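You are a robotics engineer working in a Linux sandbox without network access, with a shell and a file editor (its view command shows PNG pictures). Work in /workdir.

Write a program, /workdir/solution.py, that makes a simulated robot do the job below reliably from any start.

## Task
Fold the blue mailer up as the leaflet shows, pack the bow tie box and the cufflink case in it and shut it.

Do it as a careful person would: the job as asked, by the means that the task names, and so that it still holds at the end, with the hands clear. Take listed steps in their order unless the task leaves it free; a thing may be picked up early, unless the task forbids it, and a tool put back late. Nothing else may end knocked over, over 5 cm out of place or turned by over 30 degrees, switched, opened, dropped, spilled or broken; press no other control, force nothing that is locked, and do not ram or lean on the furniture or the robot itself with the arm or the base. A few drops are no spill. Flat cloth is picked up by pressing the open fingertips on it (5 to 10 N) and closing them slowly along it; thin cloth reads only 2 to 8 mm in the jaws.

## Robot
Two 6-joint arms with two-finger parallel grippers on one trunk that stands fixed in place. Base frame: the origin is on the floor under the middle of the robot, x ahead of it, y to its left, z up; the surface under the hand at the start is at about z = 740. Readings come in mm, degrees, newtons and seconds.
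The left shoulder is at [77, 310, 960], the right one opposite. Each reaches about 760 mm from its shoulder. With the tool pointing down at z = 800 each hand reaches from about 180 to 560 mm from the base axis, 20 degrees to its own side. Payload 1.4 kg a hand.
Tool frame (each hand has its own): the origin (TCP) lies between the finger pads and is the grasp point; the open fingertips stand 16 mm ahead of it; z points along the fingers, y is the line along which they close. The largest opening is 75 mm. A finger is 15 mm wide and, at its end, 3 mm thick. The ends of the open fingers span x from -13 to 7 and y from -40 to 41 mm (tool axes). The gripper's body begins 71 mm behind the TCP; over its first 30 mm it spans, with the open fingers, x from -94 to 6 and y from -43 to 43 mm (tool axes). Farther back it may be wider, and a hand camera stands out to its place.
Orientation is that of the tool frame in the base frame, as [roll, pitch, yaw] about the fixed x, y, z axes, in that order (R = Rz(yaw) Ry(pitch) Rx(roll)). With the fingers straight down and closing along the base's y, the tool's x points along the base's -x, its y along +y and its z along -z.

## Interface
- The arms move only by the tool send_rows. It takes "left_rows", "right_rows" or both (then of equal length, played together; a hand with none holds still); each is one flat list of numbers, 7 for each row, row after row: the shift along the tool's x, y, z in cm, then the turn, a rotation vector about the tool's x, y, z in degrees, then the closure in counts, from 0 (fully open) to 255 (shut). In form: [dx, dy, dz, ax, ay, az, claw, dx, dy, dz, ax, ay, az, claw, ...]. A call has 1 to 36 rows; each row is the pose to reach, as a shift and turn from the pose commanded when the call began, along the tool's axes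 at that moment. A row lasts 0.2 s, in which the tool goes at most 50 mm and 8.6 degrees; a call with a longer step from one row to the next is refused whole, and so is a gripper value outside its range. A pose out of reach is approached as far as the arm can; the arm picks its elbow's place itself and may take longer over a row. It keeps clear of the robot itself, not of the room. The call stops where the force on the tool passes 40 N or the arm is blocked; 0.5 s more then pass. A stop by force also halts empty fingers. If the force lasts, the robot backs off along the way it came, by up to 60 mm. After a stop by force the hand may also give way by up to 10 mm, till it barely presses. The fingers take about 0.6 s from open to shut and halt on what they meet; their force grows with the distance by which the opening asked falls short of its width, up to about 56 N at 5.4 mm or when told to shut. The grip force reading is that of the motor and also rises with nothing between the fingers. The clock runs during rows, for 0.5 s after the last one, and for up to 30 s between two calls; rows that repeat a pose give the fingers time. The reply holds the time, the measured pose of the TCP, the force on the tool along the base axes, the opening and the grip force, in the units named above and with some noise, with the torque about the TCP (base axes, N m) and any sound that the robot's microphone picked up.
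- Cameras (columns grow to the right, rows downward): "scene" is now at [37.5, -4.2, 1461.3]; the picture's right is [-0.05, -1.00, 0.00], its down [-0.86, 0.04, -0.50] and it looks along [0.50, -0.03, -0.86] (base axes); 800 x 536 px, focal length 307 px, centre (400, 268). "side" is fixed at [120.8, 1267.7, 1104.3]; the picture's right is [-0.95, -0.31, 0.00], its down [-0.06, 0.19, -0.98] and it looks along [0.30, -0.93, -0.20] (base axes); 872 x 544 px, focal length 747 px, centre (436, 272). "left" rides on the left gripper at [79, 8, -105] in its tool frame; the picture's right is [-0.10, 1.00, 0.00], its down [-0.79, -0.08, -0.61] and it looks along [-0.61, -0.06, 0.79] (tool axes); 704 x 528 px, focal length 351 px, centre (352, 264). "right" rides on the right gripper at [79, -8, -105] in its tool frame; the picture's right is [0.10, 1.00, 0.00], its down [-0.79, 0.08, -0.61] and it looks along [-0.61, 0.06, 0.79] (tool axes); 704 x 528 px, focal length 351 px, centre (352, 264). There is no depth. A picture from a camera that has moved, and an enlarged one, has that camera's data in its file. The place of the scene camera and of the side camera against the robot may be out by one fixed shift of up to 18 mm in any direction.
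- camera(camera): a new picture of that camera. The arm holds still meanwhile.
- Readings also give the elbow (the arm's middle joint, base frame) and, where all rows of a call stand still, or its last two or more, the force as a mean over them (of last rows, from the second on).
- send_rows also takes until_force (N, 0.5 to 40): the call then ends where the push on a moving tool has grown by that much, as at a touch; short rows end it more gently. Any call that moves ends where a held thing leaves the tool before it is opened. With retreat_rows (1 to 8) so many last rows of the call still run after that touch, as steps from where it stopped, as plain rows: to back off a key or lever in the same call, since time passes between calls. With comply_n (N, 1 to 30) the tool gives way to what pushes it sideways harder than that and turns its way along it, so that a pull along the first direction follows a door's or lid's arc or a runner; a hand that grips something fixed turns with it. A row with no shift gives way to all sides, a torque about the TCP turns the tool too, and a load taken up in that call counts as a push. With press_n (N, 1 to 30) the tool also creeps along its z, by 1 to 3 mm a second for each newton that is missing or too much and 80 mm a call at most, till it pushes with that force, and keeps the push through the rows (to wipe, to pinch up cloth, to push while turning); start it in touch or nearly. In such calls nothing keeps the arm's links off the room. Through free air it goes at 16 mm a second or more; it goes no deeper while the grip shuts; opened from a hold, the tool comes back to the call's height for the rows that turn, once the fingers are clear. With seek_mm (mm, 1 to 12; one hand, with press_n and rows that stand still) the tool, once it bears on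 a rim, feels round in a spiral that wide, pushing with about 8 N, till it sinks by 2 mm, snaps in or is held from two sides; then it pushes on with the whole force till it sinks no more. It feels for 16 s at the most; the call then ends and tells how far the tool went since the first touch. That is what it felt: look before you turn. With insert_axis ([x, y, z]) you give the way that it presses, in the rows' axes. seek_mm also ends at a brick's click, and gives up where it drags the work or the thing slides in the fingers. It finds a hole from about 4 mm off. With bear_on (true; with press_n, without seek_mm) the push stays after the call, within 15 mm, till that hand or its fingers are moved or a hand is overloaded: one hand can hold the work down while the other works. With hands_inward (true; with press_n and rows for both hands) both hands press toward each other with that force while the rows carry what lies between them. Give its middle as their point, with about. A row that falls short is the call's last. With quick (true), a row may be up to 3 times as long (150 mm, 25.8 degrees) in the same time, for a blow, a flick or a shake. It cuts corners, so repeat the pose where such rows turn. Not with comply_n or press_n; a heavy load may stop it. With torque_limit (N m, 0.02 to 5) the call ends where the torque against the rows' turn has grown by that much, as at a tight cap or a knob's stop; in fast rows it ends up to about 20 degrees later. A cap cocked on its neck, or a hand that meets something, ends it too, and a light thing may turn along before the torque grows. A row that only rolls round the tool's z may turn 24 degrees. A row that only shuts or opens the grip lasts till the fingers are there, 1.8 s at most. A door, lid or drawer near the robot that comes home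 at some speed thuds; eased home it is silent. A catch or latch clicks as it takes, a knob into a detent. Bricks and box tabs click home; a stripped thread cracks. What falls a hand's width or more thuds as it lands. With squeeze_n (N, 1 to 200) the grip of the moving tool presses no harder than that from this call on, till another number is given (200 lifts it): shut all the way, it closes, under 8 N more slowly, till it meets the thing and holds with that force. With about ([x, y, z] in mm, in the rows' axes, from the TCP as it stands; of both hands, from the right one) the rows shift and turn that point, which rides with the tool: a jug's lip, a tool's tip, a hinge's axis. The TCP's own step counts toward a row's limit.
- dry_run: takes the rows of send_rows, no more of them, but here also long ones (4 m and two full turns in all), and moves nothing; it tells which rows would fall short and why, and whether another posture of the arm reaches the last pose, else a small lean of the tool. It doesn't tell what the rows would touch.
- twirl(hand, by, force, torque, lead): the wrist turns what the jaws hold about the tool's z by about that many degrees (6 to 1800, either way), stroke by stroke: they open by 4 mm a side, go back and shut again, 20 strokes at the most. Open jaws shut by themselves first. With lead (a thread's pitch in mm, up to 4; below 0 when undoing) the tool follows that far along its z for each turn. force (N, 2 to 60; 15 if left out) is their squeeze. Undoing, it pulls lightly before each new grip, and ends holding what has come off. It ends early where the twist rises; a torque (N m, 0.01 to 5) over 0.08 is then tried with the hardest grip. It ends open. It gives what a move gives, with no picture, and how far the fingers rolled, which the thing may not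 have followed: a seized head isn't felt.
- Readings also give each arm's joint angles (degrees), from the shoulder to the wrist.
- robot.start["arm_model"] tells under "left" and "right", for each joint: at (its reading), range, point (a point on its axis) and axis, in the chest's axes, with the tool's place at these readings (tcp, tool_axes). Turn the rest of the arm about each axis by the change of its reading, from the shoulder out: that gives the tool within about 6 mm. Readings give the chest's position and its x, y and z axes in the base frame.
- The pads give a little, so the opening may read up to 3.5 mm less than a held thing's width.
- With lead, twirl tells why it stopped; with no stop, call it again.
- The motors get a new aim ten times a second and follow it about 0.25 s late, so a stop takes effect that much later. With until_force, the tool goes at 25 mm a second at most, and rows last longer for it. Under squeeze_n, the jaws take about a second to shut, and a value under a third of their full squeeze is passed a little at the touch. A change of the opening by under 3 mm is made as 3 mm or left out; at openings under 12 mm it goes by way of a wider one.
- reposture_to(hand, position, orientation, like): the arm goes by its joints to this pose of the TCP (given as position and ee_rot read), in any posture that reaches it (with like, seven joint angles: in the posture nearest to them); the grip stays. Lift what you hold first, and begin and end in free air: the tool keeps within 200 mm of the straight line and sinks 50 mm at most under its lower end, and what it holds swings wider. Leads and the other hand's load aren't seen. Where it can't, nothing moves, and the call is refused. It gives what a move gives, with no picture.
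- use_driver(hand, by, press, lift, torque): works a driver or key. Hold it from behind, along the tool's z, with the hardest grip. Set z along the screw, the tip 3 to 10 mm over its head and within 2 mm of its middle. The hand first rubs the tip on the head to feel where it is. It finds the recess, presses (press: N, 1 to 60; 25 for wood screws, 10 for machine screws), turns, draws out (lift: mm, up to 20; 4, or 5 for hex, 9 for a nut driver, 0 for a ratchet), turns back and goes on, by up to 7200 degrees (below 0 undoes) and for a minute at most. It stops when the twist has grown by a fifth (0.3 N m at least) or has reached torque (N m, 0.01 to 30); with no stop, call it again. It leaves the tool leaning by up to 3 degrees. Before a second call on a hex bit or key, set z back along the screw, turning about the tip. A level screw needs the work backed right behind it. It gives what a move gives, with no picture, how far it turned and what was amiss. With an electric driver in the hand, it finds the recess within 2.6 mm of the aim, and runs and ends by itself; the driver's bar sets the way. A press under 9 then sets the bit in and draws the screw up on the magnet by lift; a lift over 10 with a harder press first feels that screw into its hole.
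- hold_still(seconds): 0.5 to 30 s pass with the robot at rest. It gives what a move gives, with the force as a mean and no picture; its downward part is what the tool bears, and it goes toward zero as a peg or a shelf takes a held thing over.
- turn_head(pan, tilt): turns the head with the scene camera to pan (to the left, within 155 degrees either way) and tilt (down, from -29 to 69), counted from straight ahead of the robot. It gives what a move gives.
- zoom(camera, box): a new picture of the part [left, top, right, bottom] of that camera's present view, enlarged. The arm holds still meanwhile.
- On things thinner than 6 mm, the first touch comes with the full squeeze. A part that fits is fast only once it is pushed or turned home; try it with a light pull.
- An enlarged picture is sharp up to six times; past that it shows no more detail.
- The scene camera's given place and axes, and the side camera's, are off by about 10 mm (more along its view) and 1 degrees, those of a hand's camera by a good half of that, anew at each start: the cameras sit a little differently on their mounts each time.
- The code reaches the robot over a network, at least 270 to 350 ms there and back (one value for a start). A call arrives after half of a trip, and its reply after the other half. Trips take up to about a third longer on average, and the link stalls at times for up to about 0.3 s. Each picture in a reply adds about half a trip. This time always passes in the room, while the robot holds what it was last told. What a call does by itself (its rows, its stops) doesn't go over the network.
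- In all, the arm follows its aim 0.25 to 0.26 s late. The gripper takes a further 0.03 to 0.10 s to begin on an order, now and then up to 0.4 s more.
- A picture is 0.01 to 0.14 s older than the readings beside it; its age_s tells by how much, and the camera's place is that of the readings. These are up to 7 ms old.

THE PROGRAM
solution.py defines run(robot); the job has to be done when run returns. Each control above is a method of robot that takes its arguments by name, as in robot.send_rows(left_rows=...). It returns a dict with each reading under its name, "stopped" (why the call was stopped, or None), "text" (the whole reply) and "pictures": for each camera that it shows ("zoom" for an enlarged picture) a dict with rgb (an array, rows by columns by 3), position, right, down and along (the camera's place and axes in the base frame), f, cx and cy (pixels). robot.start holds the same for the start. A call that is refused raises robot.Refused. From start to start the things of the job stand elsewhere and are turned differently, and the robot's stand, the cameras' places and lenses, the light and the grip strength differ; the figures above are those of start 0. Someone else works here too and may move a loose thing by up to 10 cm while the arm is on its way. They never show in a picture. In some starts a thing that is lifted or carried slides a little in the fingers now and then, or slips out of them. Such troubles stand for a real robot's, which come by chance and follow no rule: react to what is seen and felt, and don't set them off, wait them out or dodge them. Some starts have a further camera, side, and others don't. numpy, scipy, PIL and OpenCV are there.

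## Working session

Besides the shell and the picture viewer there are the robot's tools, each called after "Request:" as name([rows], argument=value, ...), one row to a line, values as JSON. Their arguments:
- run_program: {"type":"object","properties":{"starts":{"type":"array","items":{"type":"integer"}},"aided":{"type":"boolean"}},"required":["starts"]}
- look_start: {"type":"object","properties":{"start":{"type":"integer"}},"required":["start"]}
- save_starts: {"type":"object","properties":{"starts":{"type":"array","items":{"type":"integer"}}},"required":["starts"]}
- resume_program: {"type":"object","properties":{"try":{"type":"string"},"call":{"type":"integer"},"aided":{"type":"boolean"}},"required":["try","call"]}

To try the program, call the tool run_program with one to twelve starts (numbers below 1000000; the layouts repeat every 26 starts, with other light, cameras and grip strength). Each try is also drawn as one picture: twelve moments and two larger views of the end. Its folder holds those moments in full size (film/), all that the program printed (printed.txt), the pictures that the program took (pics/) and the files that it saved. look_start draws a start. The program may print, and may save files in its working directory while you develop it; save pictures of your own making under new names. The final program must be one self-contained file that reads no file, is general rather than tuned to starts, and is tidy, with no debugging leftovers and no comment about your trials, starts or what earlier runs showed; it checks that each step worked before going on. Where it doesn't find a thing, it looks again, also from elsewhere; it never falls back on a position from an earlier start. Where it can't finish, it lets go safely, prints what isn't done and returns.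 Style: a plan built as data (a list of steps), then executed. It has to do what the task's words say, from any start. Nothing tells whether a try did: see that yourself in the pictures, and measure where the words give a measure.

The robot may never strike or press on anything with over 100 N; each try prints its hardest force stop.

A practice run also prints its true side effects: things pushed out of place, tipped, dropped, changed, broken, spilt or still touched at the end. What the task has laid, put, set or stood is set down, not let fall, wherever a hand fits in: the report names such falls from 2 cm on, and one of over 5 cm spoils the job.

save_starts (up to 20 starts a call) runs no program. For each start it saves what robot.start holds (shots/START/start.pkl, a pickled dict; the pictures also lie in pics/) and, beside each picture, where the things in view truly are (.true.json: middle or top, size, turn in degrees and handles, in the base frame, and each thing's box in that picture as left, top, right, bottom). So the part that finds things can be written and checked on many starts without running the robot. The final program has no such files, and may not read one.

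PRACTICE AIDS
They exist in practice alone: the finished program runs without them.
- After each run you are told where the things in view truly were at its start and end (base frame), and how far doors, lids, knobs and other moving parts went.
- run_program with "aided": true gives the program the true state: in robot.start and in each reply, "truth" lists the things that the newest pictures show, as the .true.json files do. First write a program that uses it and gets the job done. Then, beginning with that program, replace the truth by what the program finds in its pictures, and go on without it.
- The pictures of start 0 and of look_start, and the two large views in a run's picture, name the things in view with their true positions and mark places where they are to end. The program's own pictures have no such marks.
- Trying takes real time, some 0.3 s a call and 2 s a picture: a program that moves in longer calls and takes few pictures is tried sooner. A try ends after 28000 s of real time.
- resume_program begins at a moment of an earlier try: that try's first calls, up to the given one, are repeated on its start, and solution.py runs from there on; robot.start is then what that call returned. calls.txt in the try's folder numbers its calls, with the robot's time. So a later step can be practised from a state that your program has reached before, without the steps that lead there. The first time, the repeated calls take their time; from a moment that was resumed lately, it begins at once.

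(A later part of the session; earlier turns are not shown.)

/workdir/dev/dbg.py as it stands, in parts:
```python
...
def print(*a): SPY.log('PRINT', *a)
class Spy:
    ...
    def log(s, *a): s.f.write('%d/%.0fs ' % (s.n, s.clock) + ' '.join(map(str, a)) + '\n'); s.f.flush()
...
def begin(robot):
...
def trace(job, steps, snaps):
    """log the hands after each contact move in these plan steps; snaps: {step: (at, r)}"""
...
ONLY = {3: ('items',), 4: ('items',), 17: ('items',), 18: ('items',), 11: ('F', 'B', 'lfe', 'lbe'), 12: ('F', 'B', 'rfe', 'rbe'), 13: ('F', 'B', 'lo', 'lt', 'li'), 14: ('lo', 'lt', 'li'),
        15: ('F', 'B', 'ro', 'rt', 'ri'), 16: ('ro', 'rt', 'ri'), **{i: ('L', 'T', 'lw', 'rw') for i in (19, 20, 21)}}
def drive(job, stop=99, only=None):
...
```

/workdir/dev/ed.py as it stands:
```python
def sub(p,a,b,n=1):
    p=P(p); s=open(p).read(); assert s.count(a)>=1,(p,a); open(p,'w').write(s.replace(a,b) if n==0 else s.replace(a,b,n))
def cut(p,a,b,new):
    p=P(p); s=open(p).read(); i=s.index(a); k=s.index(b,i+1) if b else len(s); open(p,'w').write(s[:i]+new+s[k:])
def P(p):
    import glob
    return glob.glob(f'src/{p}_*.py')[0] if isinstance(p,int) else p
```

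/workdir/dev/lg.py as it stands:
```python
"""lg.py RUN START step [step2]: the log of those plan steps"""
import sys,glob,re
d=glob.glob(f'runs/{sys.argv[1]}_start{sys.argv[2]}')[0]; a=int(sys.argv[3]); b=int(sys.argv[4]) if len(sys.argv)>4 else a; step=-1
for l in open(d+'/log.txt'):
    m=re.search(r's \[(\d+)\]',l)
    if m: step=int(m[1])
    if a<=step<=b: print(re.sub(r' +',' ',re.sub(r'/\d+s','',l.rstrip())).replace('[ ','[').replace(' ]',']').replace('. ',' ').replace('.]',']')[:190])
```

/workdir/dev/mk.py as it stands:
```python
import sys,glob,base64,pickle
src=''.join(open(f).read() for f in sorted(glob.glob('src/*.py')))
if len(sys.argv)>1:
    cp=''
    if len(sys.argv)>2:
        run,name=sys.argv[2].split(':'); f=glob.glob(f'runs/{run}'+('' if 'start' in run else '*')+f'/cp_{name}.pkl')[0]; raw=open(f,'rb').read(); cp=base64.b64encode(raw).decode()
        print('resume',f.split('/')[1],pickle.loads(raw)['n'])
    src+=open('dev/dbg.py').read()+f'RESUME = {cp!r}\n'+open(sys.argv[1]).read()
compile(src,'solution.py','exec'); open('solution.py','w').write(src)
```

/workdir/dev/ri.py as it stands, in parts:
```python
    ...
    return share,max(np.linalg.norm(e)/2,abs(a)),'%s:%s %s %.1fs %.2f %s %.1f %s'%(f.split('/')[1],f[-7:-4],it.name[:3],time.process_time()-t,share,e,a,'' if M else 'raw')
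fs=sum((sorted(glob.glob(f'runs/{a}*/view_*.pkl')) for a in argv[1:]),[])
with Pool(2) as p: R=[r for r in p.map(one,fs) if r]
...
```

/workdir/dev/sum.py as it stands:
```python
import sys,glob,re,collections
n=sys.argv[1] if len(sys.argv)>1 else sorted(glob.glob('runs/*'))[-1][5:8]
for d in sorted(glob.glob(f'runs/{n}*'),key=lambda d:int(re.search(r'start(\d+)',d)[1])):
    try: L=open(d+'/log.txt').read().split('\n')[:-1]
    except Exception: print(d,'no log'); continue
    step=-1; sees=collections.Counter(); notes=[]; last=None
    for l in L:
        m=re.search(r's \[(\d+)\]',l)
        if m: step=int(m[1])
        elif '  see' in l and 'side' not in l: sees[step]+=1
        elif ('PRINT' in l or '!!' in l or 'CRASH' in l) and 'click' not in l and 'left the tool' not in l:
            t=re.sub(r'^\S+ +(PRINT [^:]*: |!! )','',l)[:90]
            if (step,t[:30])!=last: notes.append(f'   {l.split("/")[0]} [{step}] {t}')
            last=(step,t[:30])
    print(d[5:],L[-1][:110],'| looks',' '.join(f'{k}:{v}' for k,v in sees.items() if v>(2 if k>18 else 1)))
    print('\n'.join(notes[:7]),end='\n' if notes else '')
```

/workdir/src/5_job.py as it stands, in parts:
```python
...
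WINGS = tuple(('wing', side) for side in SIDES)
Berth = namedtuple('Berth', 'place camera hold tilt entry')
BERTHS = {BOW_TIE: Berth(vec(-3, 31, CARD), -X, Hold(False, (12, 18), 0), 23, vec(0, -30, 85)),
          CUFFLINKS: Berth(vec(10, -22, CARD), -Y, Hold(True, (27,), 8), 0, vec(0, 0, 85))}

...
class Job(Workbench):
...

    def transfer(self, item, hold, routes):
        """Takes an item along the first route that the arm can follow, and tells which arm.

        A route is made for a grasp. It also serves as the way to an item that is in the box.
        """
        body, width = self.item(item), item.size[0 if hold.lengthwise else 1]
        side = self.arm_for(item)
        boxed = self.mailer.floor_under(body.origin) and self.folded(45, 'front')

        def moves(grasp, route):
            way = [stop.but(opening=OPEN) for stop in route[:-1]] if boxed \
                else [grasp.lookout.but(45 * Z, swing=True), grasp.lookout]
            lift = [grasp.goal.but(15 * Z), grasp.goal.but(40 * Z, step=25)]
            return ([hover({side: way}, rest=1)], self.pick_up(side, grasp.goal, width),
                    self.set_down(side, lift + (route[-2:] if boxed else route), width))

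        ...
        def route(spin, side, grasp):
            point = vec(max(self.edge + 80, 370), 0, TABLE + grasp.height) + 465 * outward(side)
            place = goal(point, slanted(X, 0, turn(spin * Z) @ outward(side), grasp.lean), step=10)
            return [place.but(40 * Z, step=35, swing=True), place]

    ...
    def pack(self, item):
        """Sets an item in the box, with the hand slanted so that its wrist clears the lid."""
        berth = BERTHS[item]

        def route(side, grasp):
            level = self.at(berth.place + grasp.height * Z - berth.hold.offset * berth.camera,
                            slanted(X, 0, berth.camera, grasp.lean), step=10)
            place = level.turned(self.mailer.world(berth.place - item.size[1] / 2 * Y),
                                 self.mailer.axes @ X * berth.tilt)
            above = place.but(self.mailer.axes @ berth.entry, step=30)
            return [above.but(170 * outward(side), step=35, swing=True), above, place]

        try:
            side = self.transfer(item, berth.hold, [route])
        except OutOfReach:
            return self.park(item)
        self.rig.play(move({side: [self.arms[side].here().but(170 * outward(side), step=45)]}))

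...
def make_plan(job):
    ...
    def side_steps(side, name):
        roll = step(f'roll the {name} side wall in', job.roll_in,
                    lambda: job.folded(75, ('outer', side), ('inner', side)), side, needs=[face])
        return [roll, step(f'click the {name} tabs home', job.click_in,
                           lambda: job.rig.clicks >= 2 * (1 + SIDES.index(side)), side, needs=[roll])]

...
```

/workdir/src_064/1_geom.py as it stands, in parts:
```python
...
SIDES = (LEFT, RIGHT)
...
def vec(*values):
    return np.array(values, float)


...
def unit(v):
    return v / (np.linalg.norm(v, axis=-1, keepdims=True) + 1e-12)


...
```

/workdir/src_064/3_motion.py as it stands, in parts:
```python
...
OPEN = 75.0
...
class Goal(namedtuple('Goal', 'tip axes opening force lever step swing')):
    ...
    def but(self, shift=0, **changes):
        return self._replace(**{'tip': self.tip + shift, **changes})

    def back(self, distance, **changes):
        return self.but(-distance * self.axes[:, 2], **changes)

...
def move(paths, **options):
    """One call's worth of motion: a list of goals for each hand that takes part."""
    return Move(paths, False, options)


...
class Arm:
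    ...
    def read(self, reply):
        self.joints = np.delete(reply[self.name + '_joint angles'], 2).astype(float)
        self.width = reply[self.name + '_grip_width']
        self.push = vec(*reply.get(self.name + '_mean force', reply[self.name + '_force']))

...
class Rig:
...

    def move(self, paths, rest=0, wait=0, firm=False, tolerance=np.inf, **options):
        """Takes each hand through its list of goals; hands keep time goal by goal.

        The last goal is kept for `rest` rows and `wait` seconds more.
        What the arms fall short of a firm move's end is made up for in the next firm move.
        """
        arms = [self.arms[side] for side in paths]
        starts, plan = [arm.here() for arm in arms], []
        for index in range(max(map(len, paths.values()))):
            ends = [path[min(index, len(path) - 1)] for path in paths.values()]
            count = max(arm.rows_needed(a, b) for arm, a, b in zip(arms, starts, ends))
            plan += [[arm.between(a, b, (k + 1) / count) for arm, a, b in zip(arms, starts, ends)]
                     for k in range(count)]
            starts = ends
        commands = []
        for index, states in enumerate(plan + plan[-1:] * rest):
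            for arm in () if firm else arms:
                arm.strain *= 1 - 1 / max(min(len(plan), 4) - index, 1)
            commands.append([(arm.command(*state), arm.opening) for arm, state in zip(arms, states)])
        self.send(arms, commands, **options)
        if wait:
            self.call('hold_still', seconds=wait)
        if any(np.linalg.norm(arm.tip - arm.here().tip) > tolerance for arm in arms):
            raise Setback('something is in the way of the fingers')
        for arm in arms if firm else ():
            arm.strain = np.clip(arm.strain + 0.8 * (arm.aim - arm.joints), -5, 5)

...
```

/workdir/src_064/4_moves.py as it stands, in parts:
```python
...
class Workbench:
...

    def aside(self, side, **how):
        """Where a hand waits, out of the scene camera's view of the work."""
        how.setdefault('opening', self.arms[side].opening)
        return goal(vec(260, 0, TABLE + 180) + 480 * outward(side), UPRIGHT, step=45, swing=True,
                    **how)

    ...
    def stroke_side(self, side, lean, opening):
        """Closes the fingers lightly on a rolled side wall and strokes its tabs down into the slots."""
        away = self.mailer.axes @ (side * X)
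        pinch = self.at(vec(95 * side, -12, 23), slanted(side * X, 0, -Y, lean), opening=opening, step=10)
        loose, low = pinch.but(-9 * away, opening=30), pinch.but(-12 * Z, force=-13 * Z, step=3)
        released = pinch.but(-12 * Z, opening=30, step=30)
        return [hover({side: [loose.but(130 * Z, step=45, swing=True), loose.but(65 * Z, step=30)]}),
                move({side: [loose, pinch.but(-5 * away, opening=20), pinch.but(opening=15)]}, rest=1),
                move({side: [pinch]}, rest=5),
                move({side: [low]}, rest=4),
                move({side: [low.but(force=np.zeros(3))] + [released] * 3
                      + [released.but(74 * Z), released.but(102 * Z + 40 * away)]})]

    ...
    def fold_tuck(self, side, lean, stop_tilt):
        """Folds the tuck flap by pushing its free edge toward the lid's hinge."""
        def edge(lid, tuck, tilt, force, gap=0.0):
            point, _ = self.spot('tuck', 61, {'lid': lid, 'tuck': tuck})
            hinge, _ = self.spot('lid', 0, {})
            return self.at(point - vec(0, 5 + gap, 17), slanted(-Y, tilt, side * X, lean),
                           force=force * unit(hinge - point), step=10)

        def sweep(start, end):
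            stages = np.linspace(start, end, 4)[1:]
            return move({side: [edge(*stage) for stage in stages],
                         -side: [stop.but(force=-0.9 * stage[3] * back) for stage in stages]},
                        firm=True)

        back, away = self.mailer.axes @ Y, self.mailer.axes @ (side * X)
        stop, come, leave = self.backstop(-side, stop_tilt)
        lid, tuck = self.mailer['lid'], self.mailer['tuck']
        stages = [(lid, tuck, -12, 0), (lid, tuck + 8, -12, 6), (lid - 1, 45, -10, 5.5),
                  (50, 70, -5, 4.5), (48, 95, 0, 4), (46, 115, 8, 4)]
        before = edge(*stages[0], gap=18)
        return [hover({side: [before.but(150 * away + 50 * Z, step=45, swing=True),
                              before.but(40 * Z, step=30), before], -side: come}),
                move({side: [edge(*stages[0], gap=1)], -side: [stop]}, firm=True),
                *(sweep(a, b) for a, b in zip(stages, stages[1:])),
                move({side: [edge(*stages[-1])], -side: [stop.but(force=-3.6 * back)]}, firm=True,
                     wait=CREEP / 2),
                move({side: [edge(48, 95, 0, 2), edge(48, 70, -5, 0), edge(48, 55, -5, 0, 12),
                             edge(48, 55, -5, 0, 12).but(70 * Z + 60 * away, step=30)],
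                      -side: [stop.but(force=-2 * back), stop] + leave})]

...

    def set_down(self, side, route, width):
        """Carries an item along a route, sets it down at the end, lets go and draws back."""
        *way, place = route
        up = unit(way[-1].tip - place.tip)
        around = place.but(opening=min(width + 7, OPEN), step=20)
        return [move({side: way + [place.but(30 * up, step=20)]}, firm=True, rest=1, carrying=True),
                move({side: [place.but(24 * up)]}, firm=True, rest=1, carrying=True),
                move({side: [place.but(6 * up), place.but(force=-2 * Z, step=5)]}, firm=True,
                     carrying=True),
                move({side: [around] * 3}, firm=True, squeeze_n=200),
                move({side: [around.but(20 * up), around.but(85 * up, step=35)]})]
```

```bash
cd /workdir; python3 dev/sum.py 064; python3 dev/lg.py 064 37 17 21 | cut -c1-175
```

```text
064_start14 321/792s DONE | looks 6:2 10:2
064_start27 299/775s DONE | looks 10:2
064_start30 343/870s DONE | looks 10:2 15:2 17:2
064_start32 333/817s DONE | looks 5:2 10:2 18:2
064_start33 345/872s DONE | looks 5:2 6:3 10:2
   96 [6] stopped in row 11 (left hand): the force on the tool passed its limit at 40 N (the reading
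   96 [6] a move was stopped in row 11 (left hand): the force on the tool passed its limit at 40 N (
064_start34 334/840s DONE | looks 5:2 10:2 18:2
064_start37 378/978s FAILED 21 | looks 5:2 6:2 10:2 18:2 21:8
   84 [6] stopped in row 12 (left hand): the force on the tool passed its limit at 40 N (the reading
   84 [6] a move was stopped in row 12 (left hand): the force on the tool passed its limit at 40 N (
   231 [15] stopped in row 6 (right hand): the force on the tool passed its limit at 47 N (the reading
   231 [15] a move was stopped in row 6 (right hand): the force on the tool passed its limit at 47 N (
064_start39 341/815s DONE | looks 4:2 5:2 10:2
064_start41 379/936s DONE | looks 5:2 6:2 10:2 16:2 17:2
   282 [17] the bow tie box is not between the fingers
064_start42 336/862s DONE | looks 5:2 6:2 10:2
239 [17] pack the bow tie box
241 item bow 1.00 [374.2 462.4 89.7] err [-14.8 3.4 0.7] z749 t0
243 item bow 1.00 [368.5 473.6 89.3] err [-20.5 14.6 0.3] z749 t0
244  l[-469.6 -62.3 36] F[1 1 2] w69.9 M[431 1 741] y-91 t0 bow[389 459 749] y89 t0 cuf[388 -465 751] y89 t0
245  l[-470 -61 6] F[-1 -1 3] w69.9 M[431 1 741] y-91 t0 bow[389 459 749] y89 t0 cuf[388 -465 751] y89 t0
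246  l[-469.2 -61.7 5.7] F[1 -4 4] w49.3 M[431 1 741] y-91 t0 bow[388 459 750] y89 t0 cuf[388 -465 751] y89 t0
248  l[-0.7 17.1 40.9] F[-2 -3 1] w49.3 M[431 1 741] y-91 t0 bow[443 7 788] y-92 t23 cuf[388 -465 751] y89 t0
249  l[0.9 21.2 40.9] F[0 -2 1] w49.3 M[431 1 741] y-91 t0 bow[447 5 788] y-93 t23 cuf[388 -465 751] y89 t0
250  l[-5.3 22.8 14.6] F[-4 -4 2] w49.0 M[431 1 741] y-91 t0 bow[449 11 762] y-92 t22 cuf[388 -465 751] y89 t0
251  l[-2 30.3 19] F[-2 -3 1] w57.1 M[431 0 741] y-91 t0 bow[459 9 752] y-91 t0 cuf[388 -465 751] y89 t0
252  l[-6.1 -3.6 89.3] F[-1 -1 -2] w57.1 M[431 0 741] y-91 t0 bow[459 9 752] y-91 t0 cuf[388 -465 751] y89 t0
253  l[-174.3 -3.7 93.7] F[2 2 1] w57.1 M[431 0 741] y-91 t0 bow[459 9 752] y-91 t0 cuf[388 -465 751] y89 t0
255 see 0.91 [418.2 1.7 268.8] err [-12.8 1.7 -0.2] t0 B=90/?
257 item bow 1.00 [446 10.7 88.9] err [-13 1.7 -0.1] z752 t0 uv [-9.6 27.6]
257 [18] pack the cufflink case
259 item cuf 0.87 [375.7 -458.6 89.4] err [-12.3 6.4 0.4] z751 t0
261 item cuf 1.00 [372.1 -467.2 90.3] err [-15.9 -2.2 1.3] z751 t0
262  r[469.6 -31.9 34] F[1 4 -2] w74.8 M[431 0 741] y-91 t0 bow[459 9 752] y-91 t0 cuf[388 -465 751] y89 t0
263  r[471.4 -27.8 8.1] F[-1 -2 9] w74.5 M[431 0 741] y-91 t0 bow[459 9 752] y-91 t0 cuf[388 -465 751] y89 t0
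264  r[473.1 -27.1 7.2] F[-2 -3 7] w65.8 M[431 0 741] y-91 t0 bow[459 9 752] y-91 t0 cuf[388 -466 751] y89 t0
265  r[8.7 -19.4 28] F[1 -1 2] w65.8 M[431 0 741] y-91 t0 bow[459 9 752] y-91 t0 cuf[400 -9 774] y87 t2
266  r[10 -16.5 28] F[-3 2 -0] w65.8 M[431 0 741] y-91 t0 bow[459 9 752] y-91 t0 cuf[402 -8 775] y88 t1
267  r[10.2 -16.5 7.6] F[-0 -1 3] w65.8 M[431 0 741] y-91 t0 bow[459 9 752] y-91 t0 cuf[402 -9 754] y88 t1
268  r[8.8 -13.6 9.1] F[1 -2 1] w71.6 M[431 0 741] y-91 t0 bow[459 9 752] y-91 t0 cuf[402 -9 754] y88 t0
269  r[10.9 -12.4 89.8] F[1 -3 -2] w71.6 M[431 0 741] y-91 t0 bow[459 9 752] y-91 t0 cuf[402 -9 754] y88 t0
270  r[182 -8.2 90.7] F[-4 5 -0] w71.6 M[431 0 741] y-91 t0 bow[459 9 752] y-91 t0 cuf[402 -9 754] y88 t0
272 see 0.91 [418.2 1.8 268.8] err [-12.8 1.8 -0.2] t0 B=90/?
274 item cuf 0.94 [388.1 -6.9 88.5] err [-13.9 2.1 0.5] z754 t0 uv [9.3 -29.9]
276  r[11.1 -24.1 37.4] F[1 1 2] w74.8 M[431 0 741] y-91 t0 bow[459 9 752] y-91 t0 cuf[402 -9 754] y88 t0
277  r[8.4 -21.4 7.4] F[2 -1 3] w74.8 M[431 0 741] y-92 t0 bow[459 8 752] y-92 t0 cuf[402 -9 754] y88 t0
278  r[9.7 -20.7 7.5] F[-2 2 3] w65.8 M[431 1 741] y-92 t0 bow[459 9 752] y-92 t0 cuf[402 -10 754] y88 t0
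279  r[8.6 -17.6 35.8] F[0 0 2] w65.5 M[430 0 741] y-91 t0 bow[458 9 752] y-91 t0 cuf[403 -7 783] y89 t1
280  r[8.3 -16.2 30.9] F[-1 1 1] w65.5 M[430 0 741] y-91 t0 bow[458 9 752] y-91 t0 cuf[405 -7 778] y89 t1
281  r[11.8 -14.8 6.8] F[-1 -1 6] w65.5 M[430 0 741] y-91 t0 bow[458 9 752] y-91 t0 cuf[407 -10 755] y89 t1
282  r[11.5 -12.9 7.7] F[2 -2 1] w71.6 M[430 0 741] y-91 t0 bow[458 8 752] y-91 t0 cuf[407 -10 754] y89 t0
283  r[11.1 -12.9 90.9] F[2 -1 -2] w71.6 M[430 0 741] y-91 t0 bow[458 8 752] y-91 t0 cuf[407 -10 754] y89 t0
284  r[183.2 -12.2 90.6] F[-3 5 -0] w71.6 M[430 0 741] y-91 t0 bow[458 8 752] y-91 t0 cuf[407 -10 754] y89 t0
286 see 0.92 [417 1.6 268.9] err [-13 1.6 -0.1] t0 B=90/?
288 item cuf 0.97 [392.6 -8.7 89] err [-14.4 1.3 -0] z754 t0 uv [10.7 -24.2]
288 [19] fold the wings into the box
292  r[126.3 37.2 141.7] F[0 6 1] w2.0 l[-126.9 35.2 133.7] F[-1 6 0] w2.0 lw=19 rw=20 L=4 M[428 -1 742] y-91 t0
293  r[85.4 9 139.4] F[6 -4 -0] w2.0 l[-84.1 4.1 131.8] F[-2 -1 -1] w2.0 lw=90 rw=94 L=4 T=11 M[427 -2 742] y-90 t0
294  r[83.5 -21.1 103.2] F[-1 -3 8] w2.0 l[-92.7 -23.8 94.9] F[4 1 1] w2.3 lw=88 rw=90 M[431 6 742] y-89 t1
295  r[176.1 -50.9 130.3] F[-3 1 -5] w18.0 lw=88 L=37 rw=88 T=11 M[427 3 742] y-91 t1
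297  r[-1 -26.7 174.2] F[5 -7 -2] w0.0 T=12 lw=88 L=37 rw=88 M[426 2 742] y-91 t0
298  l[-179 -54.3 125] F[3 2 -4] w18.0 T=13 L=36 lw=88 rw=88 M[425 2 741] y-92 t0
300  r[-2 -71.8 109.8] F[-1 2 3] w0.0 T=16 L=71 rw=89 lw=89 M[425 2 742] y-92 t0
301  r[-1.8 -7.7 227.3] F[3 -6 -4] w0.0 T=16 lw=88 L=55 rw=88 M[425 2 741] y-92 t0
303 see 0.90 [411.7 3.3 268.4] err [-13.3 1.3 0.4] t0 L=58/? lw=88/88 rw=88/88
305 see 0.84 [406.2 5.6 269.1] err [-18.8 3.6 1.1] t0 L=59/55 T=12/16
306 [20] fold the tuck flap
310  l[0 66.8 52.2] F[1 6 -1] w0.0 r[0 -104.7 133.1] F[5 -7 0] w0.0 T=16 L=54 lw=88 rw=88 M[425 2 741] y-92 t0
311  l[1.5 64.8 53.7] F[-0 6 -0] w0.0 r[3.8 -104.1 124.2] F[1 -5 4] w0.0 T=25 L=54 lw=88 rw=88 M[426 2 741] y-90 t0
312  l[0.3 64.9 53.8] F[-1 5 -2] w0.0 r[5 -107.8 100.2] F[-1 -1 4] w0.0 T=38 L=58 lw=88 rw=88 M[427 1 741] y-90 t0
313  l[-7.7 73 54.5] F[1 6 -3] w0.0 r[7.1 -96.5 94.4] F[2 -3 3] w0.0 T=40 L=59 lw=88 rw=88 M[436 6 742] y-86 t0
314  l[-4.7 74.3 58.2] F[-1 4 -2] w0.0 r[-1.1 -60.3 79] F[1 -5 1] w0.0 T=93 L=46 lw=88 rw=88 M[437 7 743] y-89 t1
315  l[-0.3 66.4 59] F[0 6 -1] w0.0 r[-2.6 -42.4 76.6] F[-2 -0 2] w0.0 T=114 L=42 rw=88 lw=88 M[428 6 742] y-90 t0
317  l[0.4 65.6 58.5] F[-1 7 1] w0.0 r[-2.6 -42.8 75.5] F[-2 0 1] w0.0 T=114 L=42 rw=88 lw=88 M[428 5 741] y-90 t0
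318  l[-131.9 82.2 79.8] F[1 10 -1] w0.0 r[60.5 -101.7 186.7] F[-1 -2 -3] w0.0 lw=88 T=67 L=42 rw=88 M[428 5 741] y-90 t0
320 see 0.86 [415.5 6.9 270.2] err [-12.5 1.9 0.2] t0 L=45/? T=69/?
322 see 0.82 [410.2 9.1 270.7] err [-17.8 4.1 0.7] t0 L=46/42 T=65/67
323 [21] shut the lid
327  l[-3 66.4 52.6] F[2 7 -2] w0.0 r[1 -47.6 152.1] F[3 -3 1] w60.0 T=73 L=42 lw=88 rw=88 M[429 6 741] y-90 t0
328  l[-2 65.6 53.3] F[0 5 -1] w0.0 r[-0.5 -37.3 141.5] F[0 -1 4] w60.0 T=91 L=42 lw=88 rw=88 M[429 6 741] y-90 t0
329  l[-1.3 62.8 53.8] F[-2 -3 -1] w0.0 r[1.2 -28.6 132.2] F[-0 -3 3] w53.1 T=108 L=42 rw=88 lw=88 M[427 5 741] y-89 t0
330  l[-1.1 63.3 55] F[-1 2 0] w0.0 r[0.5 -23.6 120.3] F[-2 -1 3] w44.7 T=122 L=46 rw=88 lw=88 M[428 5 741] y-89 t0
331  l[-0.8 63 55.1] F[-2 1 -1] w0.0 r[-0.6 -28.1 114.6] F[0 -1 4] w38.3 T=125 L=51 rw=88 lw=88 M[427 5 741] y-89 t0
332  l[1.2 63.1 56.9] F[-1 3 -0] w0.0 r[-0.6 -36.9 102.6] F[1 0 5] w32.5 T=124 L=62 rw=88 lw=88 M[427 5 741] y-89 t0
333 !! stopped in row 3 (right hand): the held thing left the tool; the commanded pose is now the measured one
334  l[5.5 60.1 60.5] F[-1 -3 0] w0.0 r[-2.3 -46.9 93.5] F[-0 3 4] w28.4 T=124 L=70 rw=89 lw=89 M[422 5 742] y-90 t0
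336  l[1.6 62.3 53.9] F[0 0 -0] w0.0 r[-8 -53.8 68.6] F[2 -2 13] w55.7 T=97 L=81 rw=89 lw=89 M[423 5 741] y-90 t0
337  r[-2.2 -47.4 106.4] F[-2 -1 -3] w55.4 T=97 L=81 lw=89 rw=89 M[422 4 741] y-89 t0
338  l[-131.3 82.3 76.7] F[1 8 -1] w0.0 r[-0.7 -45.5 166.5] F[-1 0 -2] w55.4 L=81 lw=89 T=97 rw=89 M[422 4 741] y-89 t0
342 see 0.71 [409.8 5.9 270.7] err [-12.2 1.9 -0.3] t0 L=48/? T=95/?
344 see 0.89 [401.8 7.6 272.1] err [-20.2 3.6 1.1] t0 L=84/81 T=95/97
350  r[-0.4 -42.1 84.7] F[-2 2 13] w0.0 T=97 L=81 rw=89 lw=89 M[422 4 741] y-89 t0
351  r[1.5 -28.5 154.9] F[2 -4 -2] w0.0 L=81 T=97 rw=89 lw=89 M[422 4 741] y-89 t0
353 see 0.82 [409.6 6 -89.1] err [-12.4 2 -0.1] t0 L=95/? T=89/?
355 see 0.90 [402 7.9 -87.8] err [-20 3.9 1.2] t0 L=84/81 T=89/97
361  r[1.5 -42.5 84.8] F[-2 3 14] w0.0 T=97 L=81 rw=89 lw=89 M[422 5 741] y-89 t0
362  r[-1 -31.9 152.4] F[1 -3 -2] w0.0 L=81 T=97 rw=89 lw=89 M[422 5 741] y-89 t0
364 see 0.84 [409.6 6 -89.1] err [-12.4 1 -0.1] t0 L=95/? T=89/?
366 see 0.89 [401.8 7.9 -87.9] err [-20.2 2.9 1.1] t0 L=84/81 T=89/97
372  r[1 -41.6 83.9] F[-2 3 14] w0.0 L=81 T=97 rw=89 lw=89 M[422 5 741] y-89 t0
373  r[-0.7 -31.4 154.4] F[1 -2 -3] w0.0 L=81 T=97 rw=89 lw=89 M[422 5 741] y-89 t0
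375 see 0.66 [409.8 6 -89.2] err [-12.2 1 -0.2] t0 L=47/? T=91/?
377 see 0.89 [402.2 8 -88.1] err [-19.8 3 0.9] t0 L=84/81 T=92/97
378 FAILED 21
```

```bash
cd /workdir && cat > dev/seq.py <<'EOF'
"""seq.py STEP KEYS RUNS...: one line per start with the true values after each traced move"""
import sys,glob,re
want=int(sys.argv[1]); keys=sys.argv[2].split(',')
for d in sum((sorted(glob.glob(f'runs/{a}*')) for a in sys.argv[3:]),[]):
    step=-1; out=[]; m0=None
    for l in open(d+'/log.txt'):
        m=re.search(r's \[(\d+)\]',l)
        if m: step=int(m[1])
        if step==want and '    . ' in l:
            v=[]
            for k in keys:
                if k=='M':
                    m=re.search(r'M\[ *([-\d.]+)',l); x=float(m[1]) if m else m0; m0=m0 or x; v.append('%+.0f'%(x-m0) if x else '?')
                else: m=re.search(r' %s=(-?\d+)'%k,l); v.append(m[1] if m else '.')
            out.append('/'.join(v))
        if step==want and 'click' in l and 'heard' in l: out.append('*'*l.count('click'))
    if out: print(d[5:].replace('start',''),' '.join(out))
EOF
python3 dev/seq.py 20 L,T,M 062 064; echo; python3 dev/seq.py 21 L,T,M 062 064 | cut -c1-150
```

```text
062_17 53/18/+0 53/27/+0 56/40/+0 56/51/+5 45/97/+5 42/118/+1 41/120/-3 41/71/-2
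062_2 54/16/+0 54/24/+2 58/35/+2 59/46/+9 47/92/+10 42/119/+4 41/120/+1 41/71/+0
062_23 50/17/+0 50/25/+0 53/41/+1 52/56/+6 41/100/+4 39/120/+0 39/122/-2 39/72/-2
062_3 55/18/+0 55/28/+0 55/44/+0 55/54/+3 38/106/+1 38/123/-1 38/123/-2 38/73/-2
062_5 52/18/+0 52/27/+1 54/40/+1 55/54/+5 43/100/+5 41/114/+3 41/115/+1 41/68/+1
062_9 55/18/+0 55/25/+0 56/43/+0 56/55/+4 42/102/+2 41/117/-1 41/118/-2 41/70/-2
064_14 53/18/+0 52/27/+0 54/42/+0 55/51/+4 41/100/+3 41/118/+1 40/118/+0 40/70/+0
064_27 53/19/+0 53/28/+1 55/42/+1 57/46/+10 53/73/+15 42/107/+13 40/113/+7 40/67/+6
064_30 52/18/+0 52/28/+1 54/42/+2 54/50/+7 44/97/+9 41/118/+2 40/121/-1 40/72/-1
064_32 53/18/+0 53/27/+1 55/40/+1 55/54/+4 41/102/+3 41/119/+0 40/120/-3 40/71/-2
064_33 52/17/+0 52/24/+1 55/40/+2 56/49/+9 43/98/+9 42/115/+6 40/122/-2 40/72/-2
064_34 54/18/+0 54/26/+0 56/40/+1 57/45/+7 43/95/+9 42/113/+5 42/114/+3 42/68/+2
064_37 54/16/+0 54/25/+1 58/38/+2 59/40/+11 46/93/+12 42/114/+3 42/114/+3 42/67/+3
064_39 56/18/+0 56/27/+1 56/42/+1 56/48/+7 41/101/+5 40/116/+2 40/117/+1 40/69/+0
064_41 51/17/+0 51/25/+0 51/45/+0 48/62/+3 35/106/+0 35/122/-2 35/123/-3 35/73/-3
064_42 57/14/+0 57/21/+2 61/32/+2 63/33/+15 53/76/+19 36/126/+0 36/126/-1 38/75/-1

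062_17 41/72/+0 41/91/+1 41/108/-1 46/119/+0 51/122/+0 59/122/+0 68/118/+0 91/88/+1 91/88/+1 91/88/+1
062_2 41/74/+0 41/91/+0 41/108/+0 46/119/+1 50/123/+1 58/124/+1 70/119/-1 92/88/-1 92/88/-1 92/88/-1
062_23 39/76/+0 39/96/+0 38/110/+0 42/123/+0 49/126/+0 57/126/-1 65/128/-2 91/88/-4 91/88/-4 91/88/-4
062_3 38/76/+0 38/93/-1 37/109/-1 42/121/-1 49/125/-1 54/127/-3 64/129/-5 91/88/-6 91/88/-6 91/88/-6
062_5 41/72/+0 41/92/+0 41/107/+0 46/118/+1 50/123/+1 60/120/+0 69/118/-1 91/88/-2 91/88/-2 91/88/-2
062_9 41/72/+0 41/93/+0 41/108/-1 45/119/-1 50/124/-1 60/123/-1 69/114/-1 91/88/-1 91/88/-1 91/88/-1
064_14 40/71/+0 40/92/+0 39/109/+0 45/120/+0 50/125/+0 57/125/-1 65/125/-4 91/88/-2 91/88/-2 91/88/-2
064_27 40/68/+0 40/92/+0 40/106/+1 46/117/+2 51/121/+2 60/121/+3 70/116/+1 92/88/-1 92/88/+0 92/88/+0
064_30 40/74/+0 40/93/+0 39/108/+0 44/119/-1 49/123/-1 57/124/-1 67/122/-4 91/88/-4 91/88/-4 91/88/-4
064_32 40/73/+0 40/92/+0 40/107/+0 45/119/+1 50/123/+1 60/119/+1 69/117/-1 92/88/-2 92/88/-2 92/88/-2
064_33 40/74/+0 40/91/+0 40/109/+0 44/120/+0 48/124/+0 56/124/+0 67/120/-1 91/88/-1 91/88/-1 91/88/-1
064_34 42/72/+0 42/92/+1 42/108/+1 46/117/+1 51/122/+1 61/120/+1 68/123/-2 92/88/-1 92/88/-1 92/88/-1
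064_37 42/73/+0 42/91/+0 42/108/-2 46/122/-1 51/125/-2 62/124/-2 70/124/-7 81/97/-6 81/97/-7 81/97/-7 81/97/-7 81/97/-7 81/97/-7 81/97/-7 81/97/-7 81/
064_39 40/72/+0 40/92/+1 39/109/+1 44/120/+1 50/124/+1 59/125/+0 67/125/-4 91/88/-3 91/88/-3 91/88/-3
064_41 35/75/+0 35/95/-1 35/112/-1 42/120/-1 47/126/-1 52/128/-1 62/124/-2 91/88/-6 91/88/-6 91/88/-6
064_42 38/77/+0 38/91/+0 38/107/+0 46/117/+0 52/121/+1 60/120/+1 72/103/+4 92/88/+4 92/88/+4 92/88/+4
```

```bash
cd /workdir && python3 dev/lg.py 064 37 15 16 | cut -c1-150; python3 dev/lg.py 064 33 6 | cut -c1-150;  python3 dev/lg.py 064 41 17 | cut -c1-170 | head -24
```

```text
213 [15] roll the right side wall in
217  l[-53.1 -61.2 30.3] F[-1 1 17] w2.0 F=88 B=88 M[434 -2 742] y-91 t0
221  l[-56.9 -60.5 37] F[3 4 -2] w2.0 F=88 B=88 M[431 -2 750] y-92 t5
222  r[222 -7.3 6.2] F[5 2 -1] w0.0 F=88 B=88 M[432 -1 750] y-91 t5
223  l[-56.5 -65.5 30] F[-7 -4 17] w2.0 ri=4 F=88 rt=4 ro=7 B=88 M[430 1 742] y-91 t0
224  r[90.4 -8.8 69.5] F[6 -4 3] w70.2 rt=85 ri=11 ro=90 F=89 M[430 1 742] y-91 t0
226  r[90.2 -10.1 14.9] F[-2 -0 3] w43.8 ro=90 ri=60 rt=99 F=89 B=88 M[430 1 742] y-91 t0
227  r[90.7 -8.2 19.7] F[-3 3 -0] w15.1 ro=89 ri=101 rt=72 F=89 B=88 M[430 1 742] y-91 t0
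228 !! heard: click, click
228 !! stopped in row 2 (right hand): the held thing left the tool; the commanded pose is now the measured one
230  r[94.7 -9.7 20] F[-2 2 -2] w9.0 ro=90 ri=97 rt=83 F=89 B=89 M[431 -1 742] y-91 t0
231 !! stopped in row 6 (right hand): the force on the tool passed its limit at 47 N (the readings are from after the stop); the commanded pose is now
231 PRINT roll the right side wall in: a move was stopped in row 6 (right hand): the force on the tool passed its limit at 47 N (the readings are from
232  l[-79.6 -64.7 142.8] F[1 -1 -2] w22.0 ro=90 ri=95 rt=85 F=89 B=89 M[431 -1 741] y-91 t0
233  r[94.1 -35 118.8] F[1 -0 -3] w29.9 rt=85 ri=94 ro=90 F=89 M[431 1 741] y-91 t0
234  l[-476.7 -168.6 180] F[-2 3 0] w22.0 rt=85 ri=94 ro=90 F=89 B=89 M[431 1 741] y-91 t0
236  r[487.6 -146.6 176.4] F[0 2 -2] w29.9 rt=85 ro=90 ri=94 M[431 1 741] y-91 t0
239 see 0.90 [417.9 2.3 268.7] err [-13.1 1.3 -0.3] t0 B=89/? ro=90/90
239 [16] click the right tabs home
83 [6] bend up the front wall
87  l[41.7 -95.6 0.4] F[2 -5 26] w74.6 M[400 82 741] y-179 t0
88  l[41.1 -74.1 14.6] F[-2 -1 16] w38.6 F=8 M[401 81 742] y-179 t0
89  l[39.8 -89.5 58.3] F[-2 2 -0] w75.0 F=8 M[399 79 742] y-178 t0
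91 see 0.99 [404.7 89.5 -177] err [5.7 10.5 1] t0 F=1/8
95  l[42.2 -96.7 0.3] F[-2 -4 25] w74.8 F=8 M[399 79 742] y-178 t0
96 !! stopped in row 11 (left hand): the force on the tool passed its limit at 40 N (the readings are from after the stop); the commanded pose is now 
96 PRINT bend up the front wall: a move was stopped in row 11 (left hand): the force on the tool passed its limit at 40 N (the readings are from after
97  l[40.6 -68.8 131.7] F[-3 1 -2] w75.0 F=11 M[399 77 742] y-179 t0
98  r[174 564 250.5] F[2 -2 -3] w0.0 F=11 M[399 77 742] y-179 t0
99  l[129.6 -396.1 166.2] F[-4 -2 1] w75.0 F=11 M[399 77 742] y-179 t0
101  r[173.7 559.2 179] F[0 -1 2] w0.0 F=11 M[399 77 742] y-179 t0
104 see 0.99 [404.6 86.9 -177.3] err [5.6 9.9 1.7] t0 F=3/11
108  l[41.6 -96.6 0.3] F[-1 -5 25] w74.8 F=11 M[399 77 742] y-179 t0
109  l[41.6 -83.8 22.7] F[1 -7 20] w61.5 F=54 M[399 77 741] y-179 t0
110  l[40.4 -88.6 59] F[-5 4 -1] w74.5 F=24 M[399 76 742] y-178 t0
112 see 1.00 [403.6 86.2 -177.1] err [4.6 10.2 0.9] t0 F=26/24
275 [17] pack the bow tie box
277 item bow 1.00 [384.8 464.3 89.8] err [-10.2 2.3 1.8] z749 t0
279 item bow 0.86 [381.2 469.3 89.5] err [-13.8 7.3 1.5] z749 t0
280  l[-466.8 -34.7 34.4] F[0 -0 1] w70.1 M[426 -5 741] y-90 t0 bow[347 535 749] y-89 t0 cuf[370 -468 751] y-121 t0
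281  l[-470.7 -35 5.7] F[-1 0 3] w70.1 M[426 -5 741] y-90 t0 bow[347 535 749] y-89 t0 cuf[370 -468 751] y-121 t0
282  l[-470.6 -36.5 4.4] F[0 -0 2] w30.6 M[426 -5 741] y-90 t0 bow[347 535 749] y-89 t0 cuf[370 -468 751] y-121 t0
282 PRINT pack the bow tie box: the bow tie box is not between the fingers
283  l[-460.2 -34.2 121.6] F[-1 1 -2] w50.6 M[426 -5 741] y-90 t0 bow[347 535 749] y-89 t0 cuf[370 -468 751] y-121 t0
284  r[476 -182.2 249.7] F[-3 -3 -4] w0.0 M[426 -5 741] y-90 t0 bow[347 535 749] y-89 t0 cuf[370 -468 751] y-121 t0
285  l[-484.1 -154.6 179.4] F[-1 3 1] w50.6 M[426 -5 741] y-90 t0 bow[347 535 749] y-89 t0 cuf[370 -468 751] y-121 t0
287  r[476.2 -182.6 179.2] F[1 -1 2] w0.0 M[426 -5 741] y-90 t0 bow[347 535 749] y-89 t0 cuf[370 -468 751] y-121 t0
290 see 0.83 [427.7 1.3 -88.5] err [1.7 6.3 1.5] t0 B=85/?
292 item bow 0.94 [335.3 535.9 92.5] err [-11.7 0.9 1.5] z749 t0
294 item bow 0.97 [329.8 547.6 92.6] err [-17.2 12.6 1.6] z749 t0
295  l[-547.7 -83.4 36.4] F[0 -0 1] w70.1 M[426 -5 741] y-90 t0 bow[347 535 749] y-89 t0 cuf[370 -468 751] y-121 t0
296  l[-549 -83.6 5.6] F[-1 1 5] w70.1 M[426 -5 741] y-90 t0 bow[347 535 749] y-89 t0 cuf[370 -468 751] y-121 t0
297  l[-549.7 -84.2 5.6] F[-1 1 4] w49.0 M[426 -5 741] y-90 t0 bow[347 535 750] y-89 t0 cuf[370 -468 751] y-121 t0
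299  l[-3.7 15.3 41.9] F[-3 -4 0] w49.0 M[426 -5 741] y-90 t0 bow[439 6 788] y90 t22 cuf[370 -468 751] y-121 t0
300  l[-2.9 18.7 38.7] F[-2 -2 1] w49.0 M[426 -5 741] y-90 t0 bow[442 5 785] y90 t23 cuf[370 -468 751] y-121 t0
301  l[-3.3 24.6 15.5] F[-1 -2 3] w49.0 M[427 -5 741] y-90 t0 bow[448 5 762] y90 t22 cuf[370 -468 751] y-121 t0
302  l[-0.7 30.5 18.9] F[-1 -2 0] w57.0 M[429 -6 741] y-90 t0 bow[457 4 752] y90 t0 cuf[370 -468 751] y-121 t0
303  l[-1.4 -4.2 94.3] F[-0 1 -3] w57.0 M[429 -6 741] y-90 t0 bow[457 4 752] y90 t0 cuf[370 -468 751] y-121 t0
304  l[-173.3 2.6 97.5] F[3 3 -1] w57.0 M[429 -6 741] y-90 t0 bow[457 4 752] y90 t0 cuf[370 -468 751] y-121 t0
306 see 0.83 [430.3 0.8 -88.2] err [1.3 6.8 1.8] t0 B=85/?
```

```bash
cd /workdir && cat > /tmp/e.py <<'EOF'
exec(open('dev/ed.py').read())
sub(4,'''        stages = [(lid, tuck, -12, 0), (lid, tuck + 8, -12, 6), (lid - 1, 45, -10, 5.5),
                  (50, 70, -5, 4.5), (48, 95, 0, 4), (46, 115, 8, 4)]''','''        stages = [(lid, tuck, -12, 0), (lid, tuck + 8, -12, 6), (lid, 45, -12, 5.5),
                  (lid, 62, -10, 4.5), (min(lid, 57), 82, -6, 4), (48, 100, 0, 4), (46, 115, 8, 4)]''')
sub(4,'''    def set_down(self, side, route, width):
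        """Carries an item along a route, sets it down at the end, lets go and draws back."""
        *way, place = route
        up = unit(way[-1].tip - place.tip)
        around = place.but(opening=min(width + 7, OPEN), step=20)
''','''    def set_down(self, side, route, width, slide=0.0):
        """Carries an item along a route, slides it a little, sets it down and draws back."""
        *way, place = route
        up, end = unit(way[-1].tip - place.tip), place.but(slide, step=5)
        around = end.but(opening=min(width + 7, OPEN), step=20)
''')
sub(4,'''[place.but(6 * up), place.but(force=-2 * Z, step=5)]}, firm=True,
                     carrying=True),''','''[place.but(6 * up), end.but(6 * up), end.but(force=-2 * Z)]},
                     firm=True, carrying=True),''')
sub(5,'''def transfer(self, item, hold, routes):''','''def transfer(self, item, hold, routes, slide=0.0):''')
sub(5,'''(route[-2:] if boxed else route), width))''','''(route[-2:] if boxed else route), width, slide))''')
sub(5,'''self.transfer(item, berth.hold, [route])''','''self.transfer(item, berth.hold, [route], self.mailer.axes @ Y * berth.slide)''')
sub(5,"""'place camera hold tilt entry')""","""'place camera hold tilt entry slide')""")
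sub(5,'''23, vec(0, -30, 85)),''','''23, vec(0, -30, 85), 0),''')
sub(5,'''0, vec(0, 0, 85))}''','''0, vec(0, 0, 85), 9)}''')
# no stroke once the tabs are home
sub(3,'''    def move(self, paths, rest=0, wait=0, firm=False, tolerance=np.inf, **options):''','''    def move(self, paths, rest=0, wait=0, firm=False, tolerance=np.inf, unless=bool, **options):''')
sub(3,'''        arms = [self.arms[side] for side in paths]
        starts, plan''','''        if unless():
            return
        arms = [self.arms[side] for side in paths]
        starts, plan''')
sub(4,'''move({side: [low]}, rest=4),''','''move({side: [low]}, rest=4, unless=lambda: self.clicked(side)),''')
sub(4,'''    def aside(self''','''    def clicked(self, side):
        """Whether both tabs of a side wall have been heard; the left wall is rolled first."""
        return self.rig.clicks >= 2 * (1 + SIDES.index(side))

    def aside(self''')
sub(5,'''lambda: job.rig.clicks >= 2 * (1 + SIDES.index(side)), side''','''lambda: job.clicked(side), side''')
EOF
python3 /tmp/e.py; cat > dev/x.py <<'EOF'
def run(robot):
    j=begin(robot); trace(j,range(3,22),{})
    for i in (19,20,21): ONLY[i]=('L','T','lw','rw','items')
    drive(j)
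EOF
python3 dev/mk.py dev/x.py 064_start42:20
```

```text
resume 064_start42 297
```

Request:
resume_program(try="064_start42", call=297, aided=true)

```text
start 42: the program ran to its end; ended at 869 s after 40 calls; force stops 0; side effects: none; picture: runs/065_start42/film.png
truly, at the start (base frame, mm): blue mailer middle [372.0, -27.0, 741.0], turned -83.0 degrees; bow tie box middle [512.0, 273.0, 749.0], turned -146.0 degrees; blue mailer inside top [376.0, -26.0, 743.0], turned -83.0 degrees; cufflink case middle [273.0, -410.0, 751.0], turned 21.0 degrees; blue mailer right outer wall middle [388.0, -158.0, 741.0], turned to -0.0 degrees (shut 90.0, open 0.0); blue mailer right wall top middle [393.0, -194.0, 741.0], turned to 0.0 degrees (shut 90.0, open 0.0); blue mailer right front ear middle [297.0, -159.0, 741.0], turned to -0.0 degrees (shut 90.0, open 0.0); blue mailer right inner wall middle [398.0, -230.0, 741.0], turned to 0.0 degrees (shut 90.0, open 0.0); blue mailer right back ear middle [478.0, -136.0, 741.0], turned to 0.0 degrees (shut 90.0, open 0.0); blue mailer front wall middle [281.0, -38.0, 741.0], turned to 0.0 degrees (shut 90.0, open 0.0); blue mailer back wall middle [464.0, -15.0, 741.0], turned to -0.0 degrees (shut 90.0, open 0.0); blue mailer right lid wing middle [568.0, -115.0, 741.0], turned to 0.0 degrees (shut 90.0, open 0.0); blue mailer lid middle [554.0, -4.0, 741.0], turned to -0.0 degrees (shut 90.0, open 0.0); blue mailer left front ear middle [267.0, 82.0, 741.0], turned to -0.0 degrees (shut 90.0, open 0.0); blue mailer left inner wall middle [347.0, 177.0, 741.0], turned to 0.0 degrees (shut 90.0, open 0.0); blue mailer left outer wall middle [356.0, 104.0, 741.0], turned to -0.0 degrees (shut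 90.0, open 0.0)
truly, at the end (base frame, mm): blue mailer middle [434.0, 7.0, 741.0], turned -86.0 degrees; bow tie box middle [465.0, 5.0, 752.0], turned -86.0 degrees; blue mailer inside top [438.0, 7.0, 743.0], turned -86.0 degrees; cufflink case middle [413.0, -5.0, 754.0], turned 94.0 degrees; blue mailer left wall top middle [427.0, 102.0, 809.0], turned to 80.5 degrees (shut 90.0, open 0.0); blue mailer left front ear middle [395.0, 100.0, 774.0], turned to 89.6 degrees (shut 90.0, open 0.0); blue mailer right front ear middle [408.0, -90.0, 774.0], turned to 89.6 degrees (shut 90.0, open 0.0); blue mailer left outer wall middle [427.0, 105.0, 775.0], turned to 89.7 degrees (shut 90.0, open 0.0); blue mailer right wall top middle [440.0, -88.0, 808.0], turned to 93.7 degrees (shut 90.0, open 0.0)
truly, parts that move: blue mailer right outer wall turns from 90 (shut) to 0 (open) degrees: -0 at the start, -0 to 90.4 on the way, 89.6 at the end; blue mailer right wall top turns from 90 (shut) to 0 (open) degrees: 0 at the start, 0 to 98.8 on the way, 93.7 at the end; blue mailer right front ear turns from 90 (shut) to 0 (open) degrees: -0 at the start, -6.6 to 160.8 on the way, 89.6 at the end; blue mailer right inner wall turns from 90 (shut) to 0 (open) degrees: 0 at the start, 0 to 109.7 on the way, 85.7 at the end; blue mailer right back ear turns from 90 (shut) to 0 (open) degrees: 0 at the start, -46.8 to 148.3 on the way, 89.5 at the end; blue mailer front wall turns from 90 (shut) to 0 (open) degrees: 0 at the start, 0 to 139.2 on the way, 89.4 at the end; blue mailer back wall turns from 90 (shut) to 0 (open) degrees: -0 at the start, -0 to 151.6 on the way, 90.8 at the end; blue mailer right lid wing turns from 90 (shut) to 0 (open) degrees: 0 at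 the start, 0 to 92.7 on the way, 89.1 at the end
```

```bash
cd /workdir && python3 dev/lg.py 065 42 20 21 | cut -c1-200
```

```text
297 [20] fold the tuck flap
301  l[-2.2 67.4 50.3] F[2 7 -2] w0.0 r[1.3 -107.6 129.2] F[2 -7 -1] w0.0 T=14 L=57 lw=88 rw=88 M[434 6 741] y-88 t0 bow[466 4 752] y-88 t0 cuf[416 -3 754] y92 t0
302  l[-0.6 64.6 53.7] F[-2 3 -0] w0.0 r[3.8 -106 122.2] F[-0 -5 4] w0.0 T=21 L=57 lw=88 rw=88 M[436 5 741] y-87 t0 bow[468 4 752] y-87 t0 cuf[417 -4 754] y93 t0
303  l[-1.5 66.6 55.8] F[-3 0 -2] w0.0 r[5.6 -110.7 95.9] F[1 -3 4] w0.0 T=30 L=63 lw=88 rw=88 M[438 6 741] y-85 t0 bow[470 6 752] y-85 t0 cuf[420 -4 754] y94 t0
304  l[-0.7 76.1 61.7] F[-0 4 -0] w0.0 r[3.1 -105.4 77.4] F[1 -5 4] w0.0 T=33 L=68 lw=89 rw=89 M[449 7 744] y-86 t2 bow[481 5 756] y-86 t2 cuf[429 -5 755] y94 t2
305  l[-2.7 78.3 61.6] F[-2 6 -0] w0.0 r[4.4 -94.5 61.8] F[1 -5 3] w0.0 T=48 L=68 lw=89 rw=89 M[453 7 744] y-85 t2 bow[485 7 756] y-85 t2 cuf[433 -4 756] y95 t2
306  l[-2.1 63.9 57.7] F[-2 4 1] w0.0 r[-4.1 -47.3 79] F[-1 -1 -1] w0.0 T=112 L=41 rw=88 lw=88 M[436 9 741] y-87 t0 bow[468 8 752] y-87 t0 cuf[415 -2 754] y93 t0
307  l[0.4 62 58.6] F[-3 1 2] w0.0 r[-2.7 -40.7 76.4] F[0 -2 0] w0.0 T=119 L=41 rw=88 lw=88 M[434 8 741] y-87 t0 bow[465 6 752] y-87 t0 cuf[413 -4 754] y93 t0
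309  l[0.3 61.8 58.2] F[-3 3 3] w0.0 r[-3.3 -41.1 76.5] F[1 -1 -1] w0.0 T=120 L=41 rw=88 lw=88 M[434 8 741] y-87 t0 bow[465 6 752] y-87 t0 cuf[413 -4 754] y93 t0
310  l[-132.3 81.7 81.5] F[0 6 -1] w0.0 r[61.1 -101.8 183.6] F[-2 1 -1] w0.0 lw=88 T=71 rw=88 L=41 M[433 7 741] y-87 t0 bow[465 5 752] y-87 t0 cuf[412 -4 754] y93 t0
312 see 0.79 [438.7 2.5 -87] err [5.7 -4.5 -0] t0 L=43/? T=72/? rt!82/94
314 see 0.89 [433.1 9.9 -87] err [0.1 2.9 0] t0 L=43/41 T=68/71 rt!82/94 ri!98/86
315 [21] shut the lid
319  l[-3.1 66 50.5] F[2 7 -1] w0.0 r[0.1 -43.2 157.9] F[2 -4 -0] w60.8 T=72 L=41 lw=88 rw=88 M[433 7 741] y-87 t0 bow[464 5 752] y-87 t0 cuf[412 -4 754] y93 t0
320  l[0.3 63 54.1] F[3 10 -2] w0.0 r[0.4 -33.4 146.8] F[0 -1 4] w60.8 T=90 L=41 lw=88 rw=88 M[433 7 741] y-87 t0 bow[465 5 752] y-87 t0 cuf[413 -4 754] y93 t0
321  l[0.1 62.8 54] F[0 6 -2] w0.0 r[0.8 -26.6 138.3] F[-0 -1 3] w52.4 T=106 L=40 rw=88 lw=88 M[433 7 741] y-86 t0 bow[465 5 752] y-87 t0 cuf[413 -4 754] y93 t0
322  l[-0.2 62.3 53.4] F[-0 3 -2] w0.0 r[-1.8 -27.2 121.1] F[-1 -0 4] w44.8 T=118 L=46 rw=88 lw=88 M[433 7 741] y-86 t0 bow[465 5 752] y-86 t0 cuf[413 -4 754] y93 t0
323  l[0.6 61.9 56.4] F[-2 -1 -4] w0.0 r[-1.8 -30.3 113.4] F[1 -1 4] w39.2 T=121 L=52 rw=88 lw=88 M[434 7 741] y-86 t0 bow[465 6 752] y-86 t0 cuf[413 -4 754] y93 t0
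324  l[0.3 61.3 55.4] F[-2 -2 -1] w0.0 r[-1.9 -36.7 103] F[-0 0 4] w32.4 T=121 L=61 rw=88 lw=88 M[434 7 741] y-86 t0 bow[465 6 752] y-86 t0 cuf[413 -4 754] y94 t0
325 !! stopped in row 3 (right hand): the held thing left the tool; the commanded pose is now the measured one
326  l[1.3 64 57.1] F[2 2 1] w0.0 r[-1.6 -47.1 90.5] F[-1 1 3] w28.0 T=108 L=72 rw=89 lw=89 M[435 7 741] y-86 t0 bow[466 6 752] y-86 t0 cuf[414 -4 754] y93 t0
328  l[0.7 63.7 56.2] F[1 2 -0] w0.0 r[1.7 -63.2 53.9] F[2 -1 10] w55.2 T=88 L=92 lw=89 rw=89 M[434 7 741] y-86 t0 bow[465 5 752] y-86 t0 cuf[413 -5 754] y94 t0
329  r[0.7 -48.3 104.5] F[1 -1 -2] w54.8 L=92 T=88 lw=89 rw=89 M[434 7 741] y-86 t0 bow[465 5 752] y-86 t0 cuf[413 -5 754] y94 t0
330  l[-131.8 84.4 81.5] F[1 4 -2] w0.0 r[0.3 -47.4 165.2] F[-0 -1 -1] w54.8 lw=89 L=92 T=88 rw=89 M[434 7 741] y-86 t0 bow[465 5 752] y-86 t0 cuf[413 -5 754] y94 t0
334 see 0.76 [439.5 2.3 -86.5] err [5.5 -4.7 -0.5] t0 L=66/? T=-1/? rt!82/94
336 see 0.88 [434 9.5 -86.4] err [-0 2.5 -0.4] t0 L=95/92 T=71/88 rt!82/94 ri!98/86
337 DONE
```

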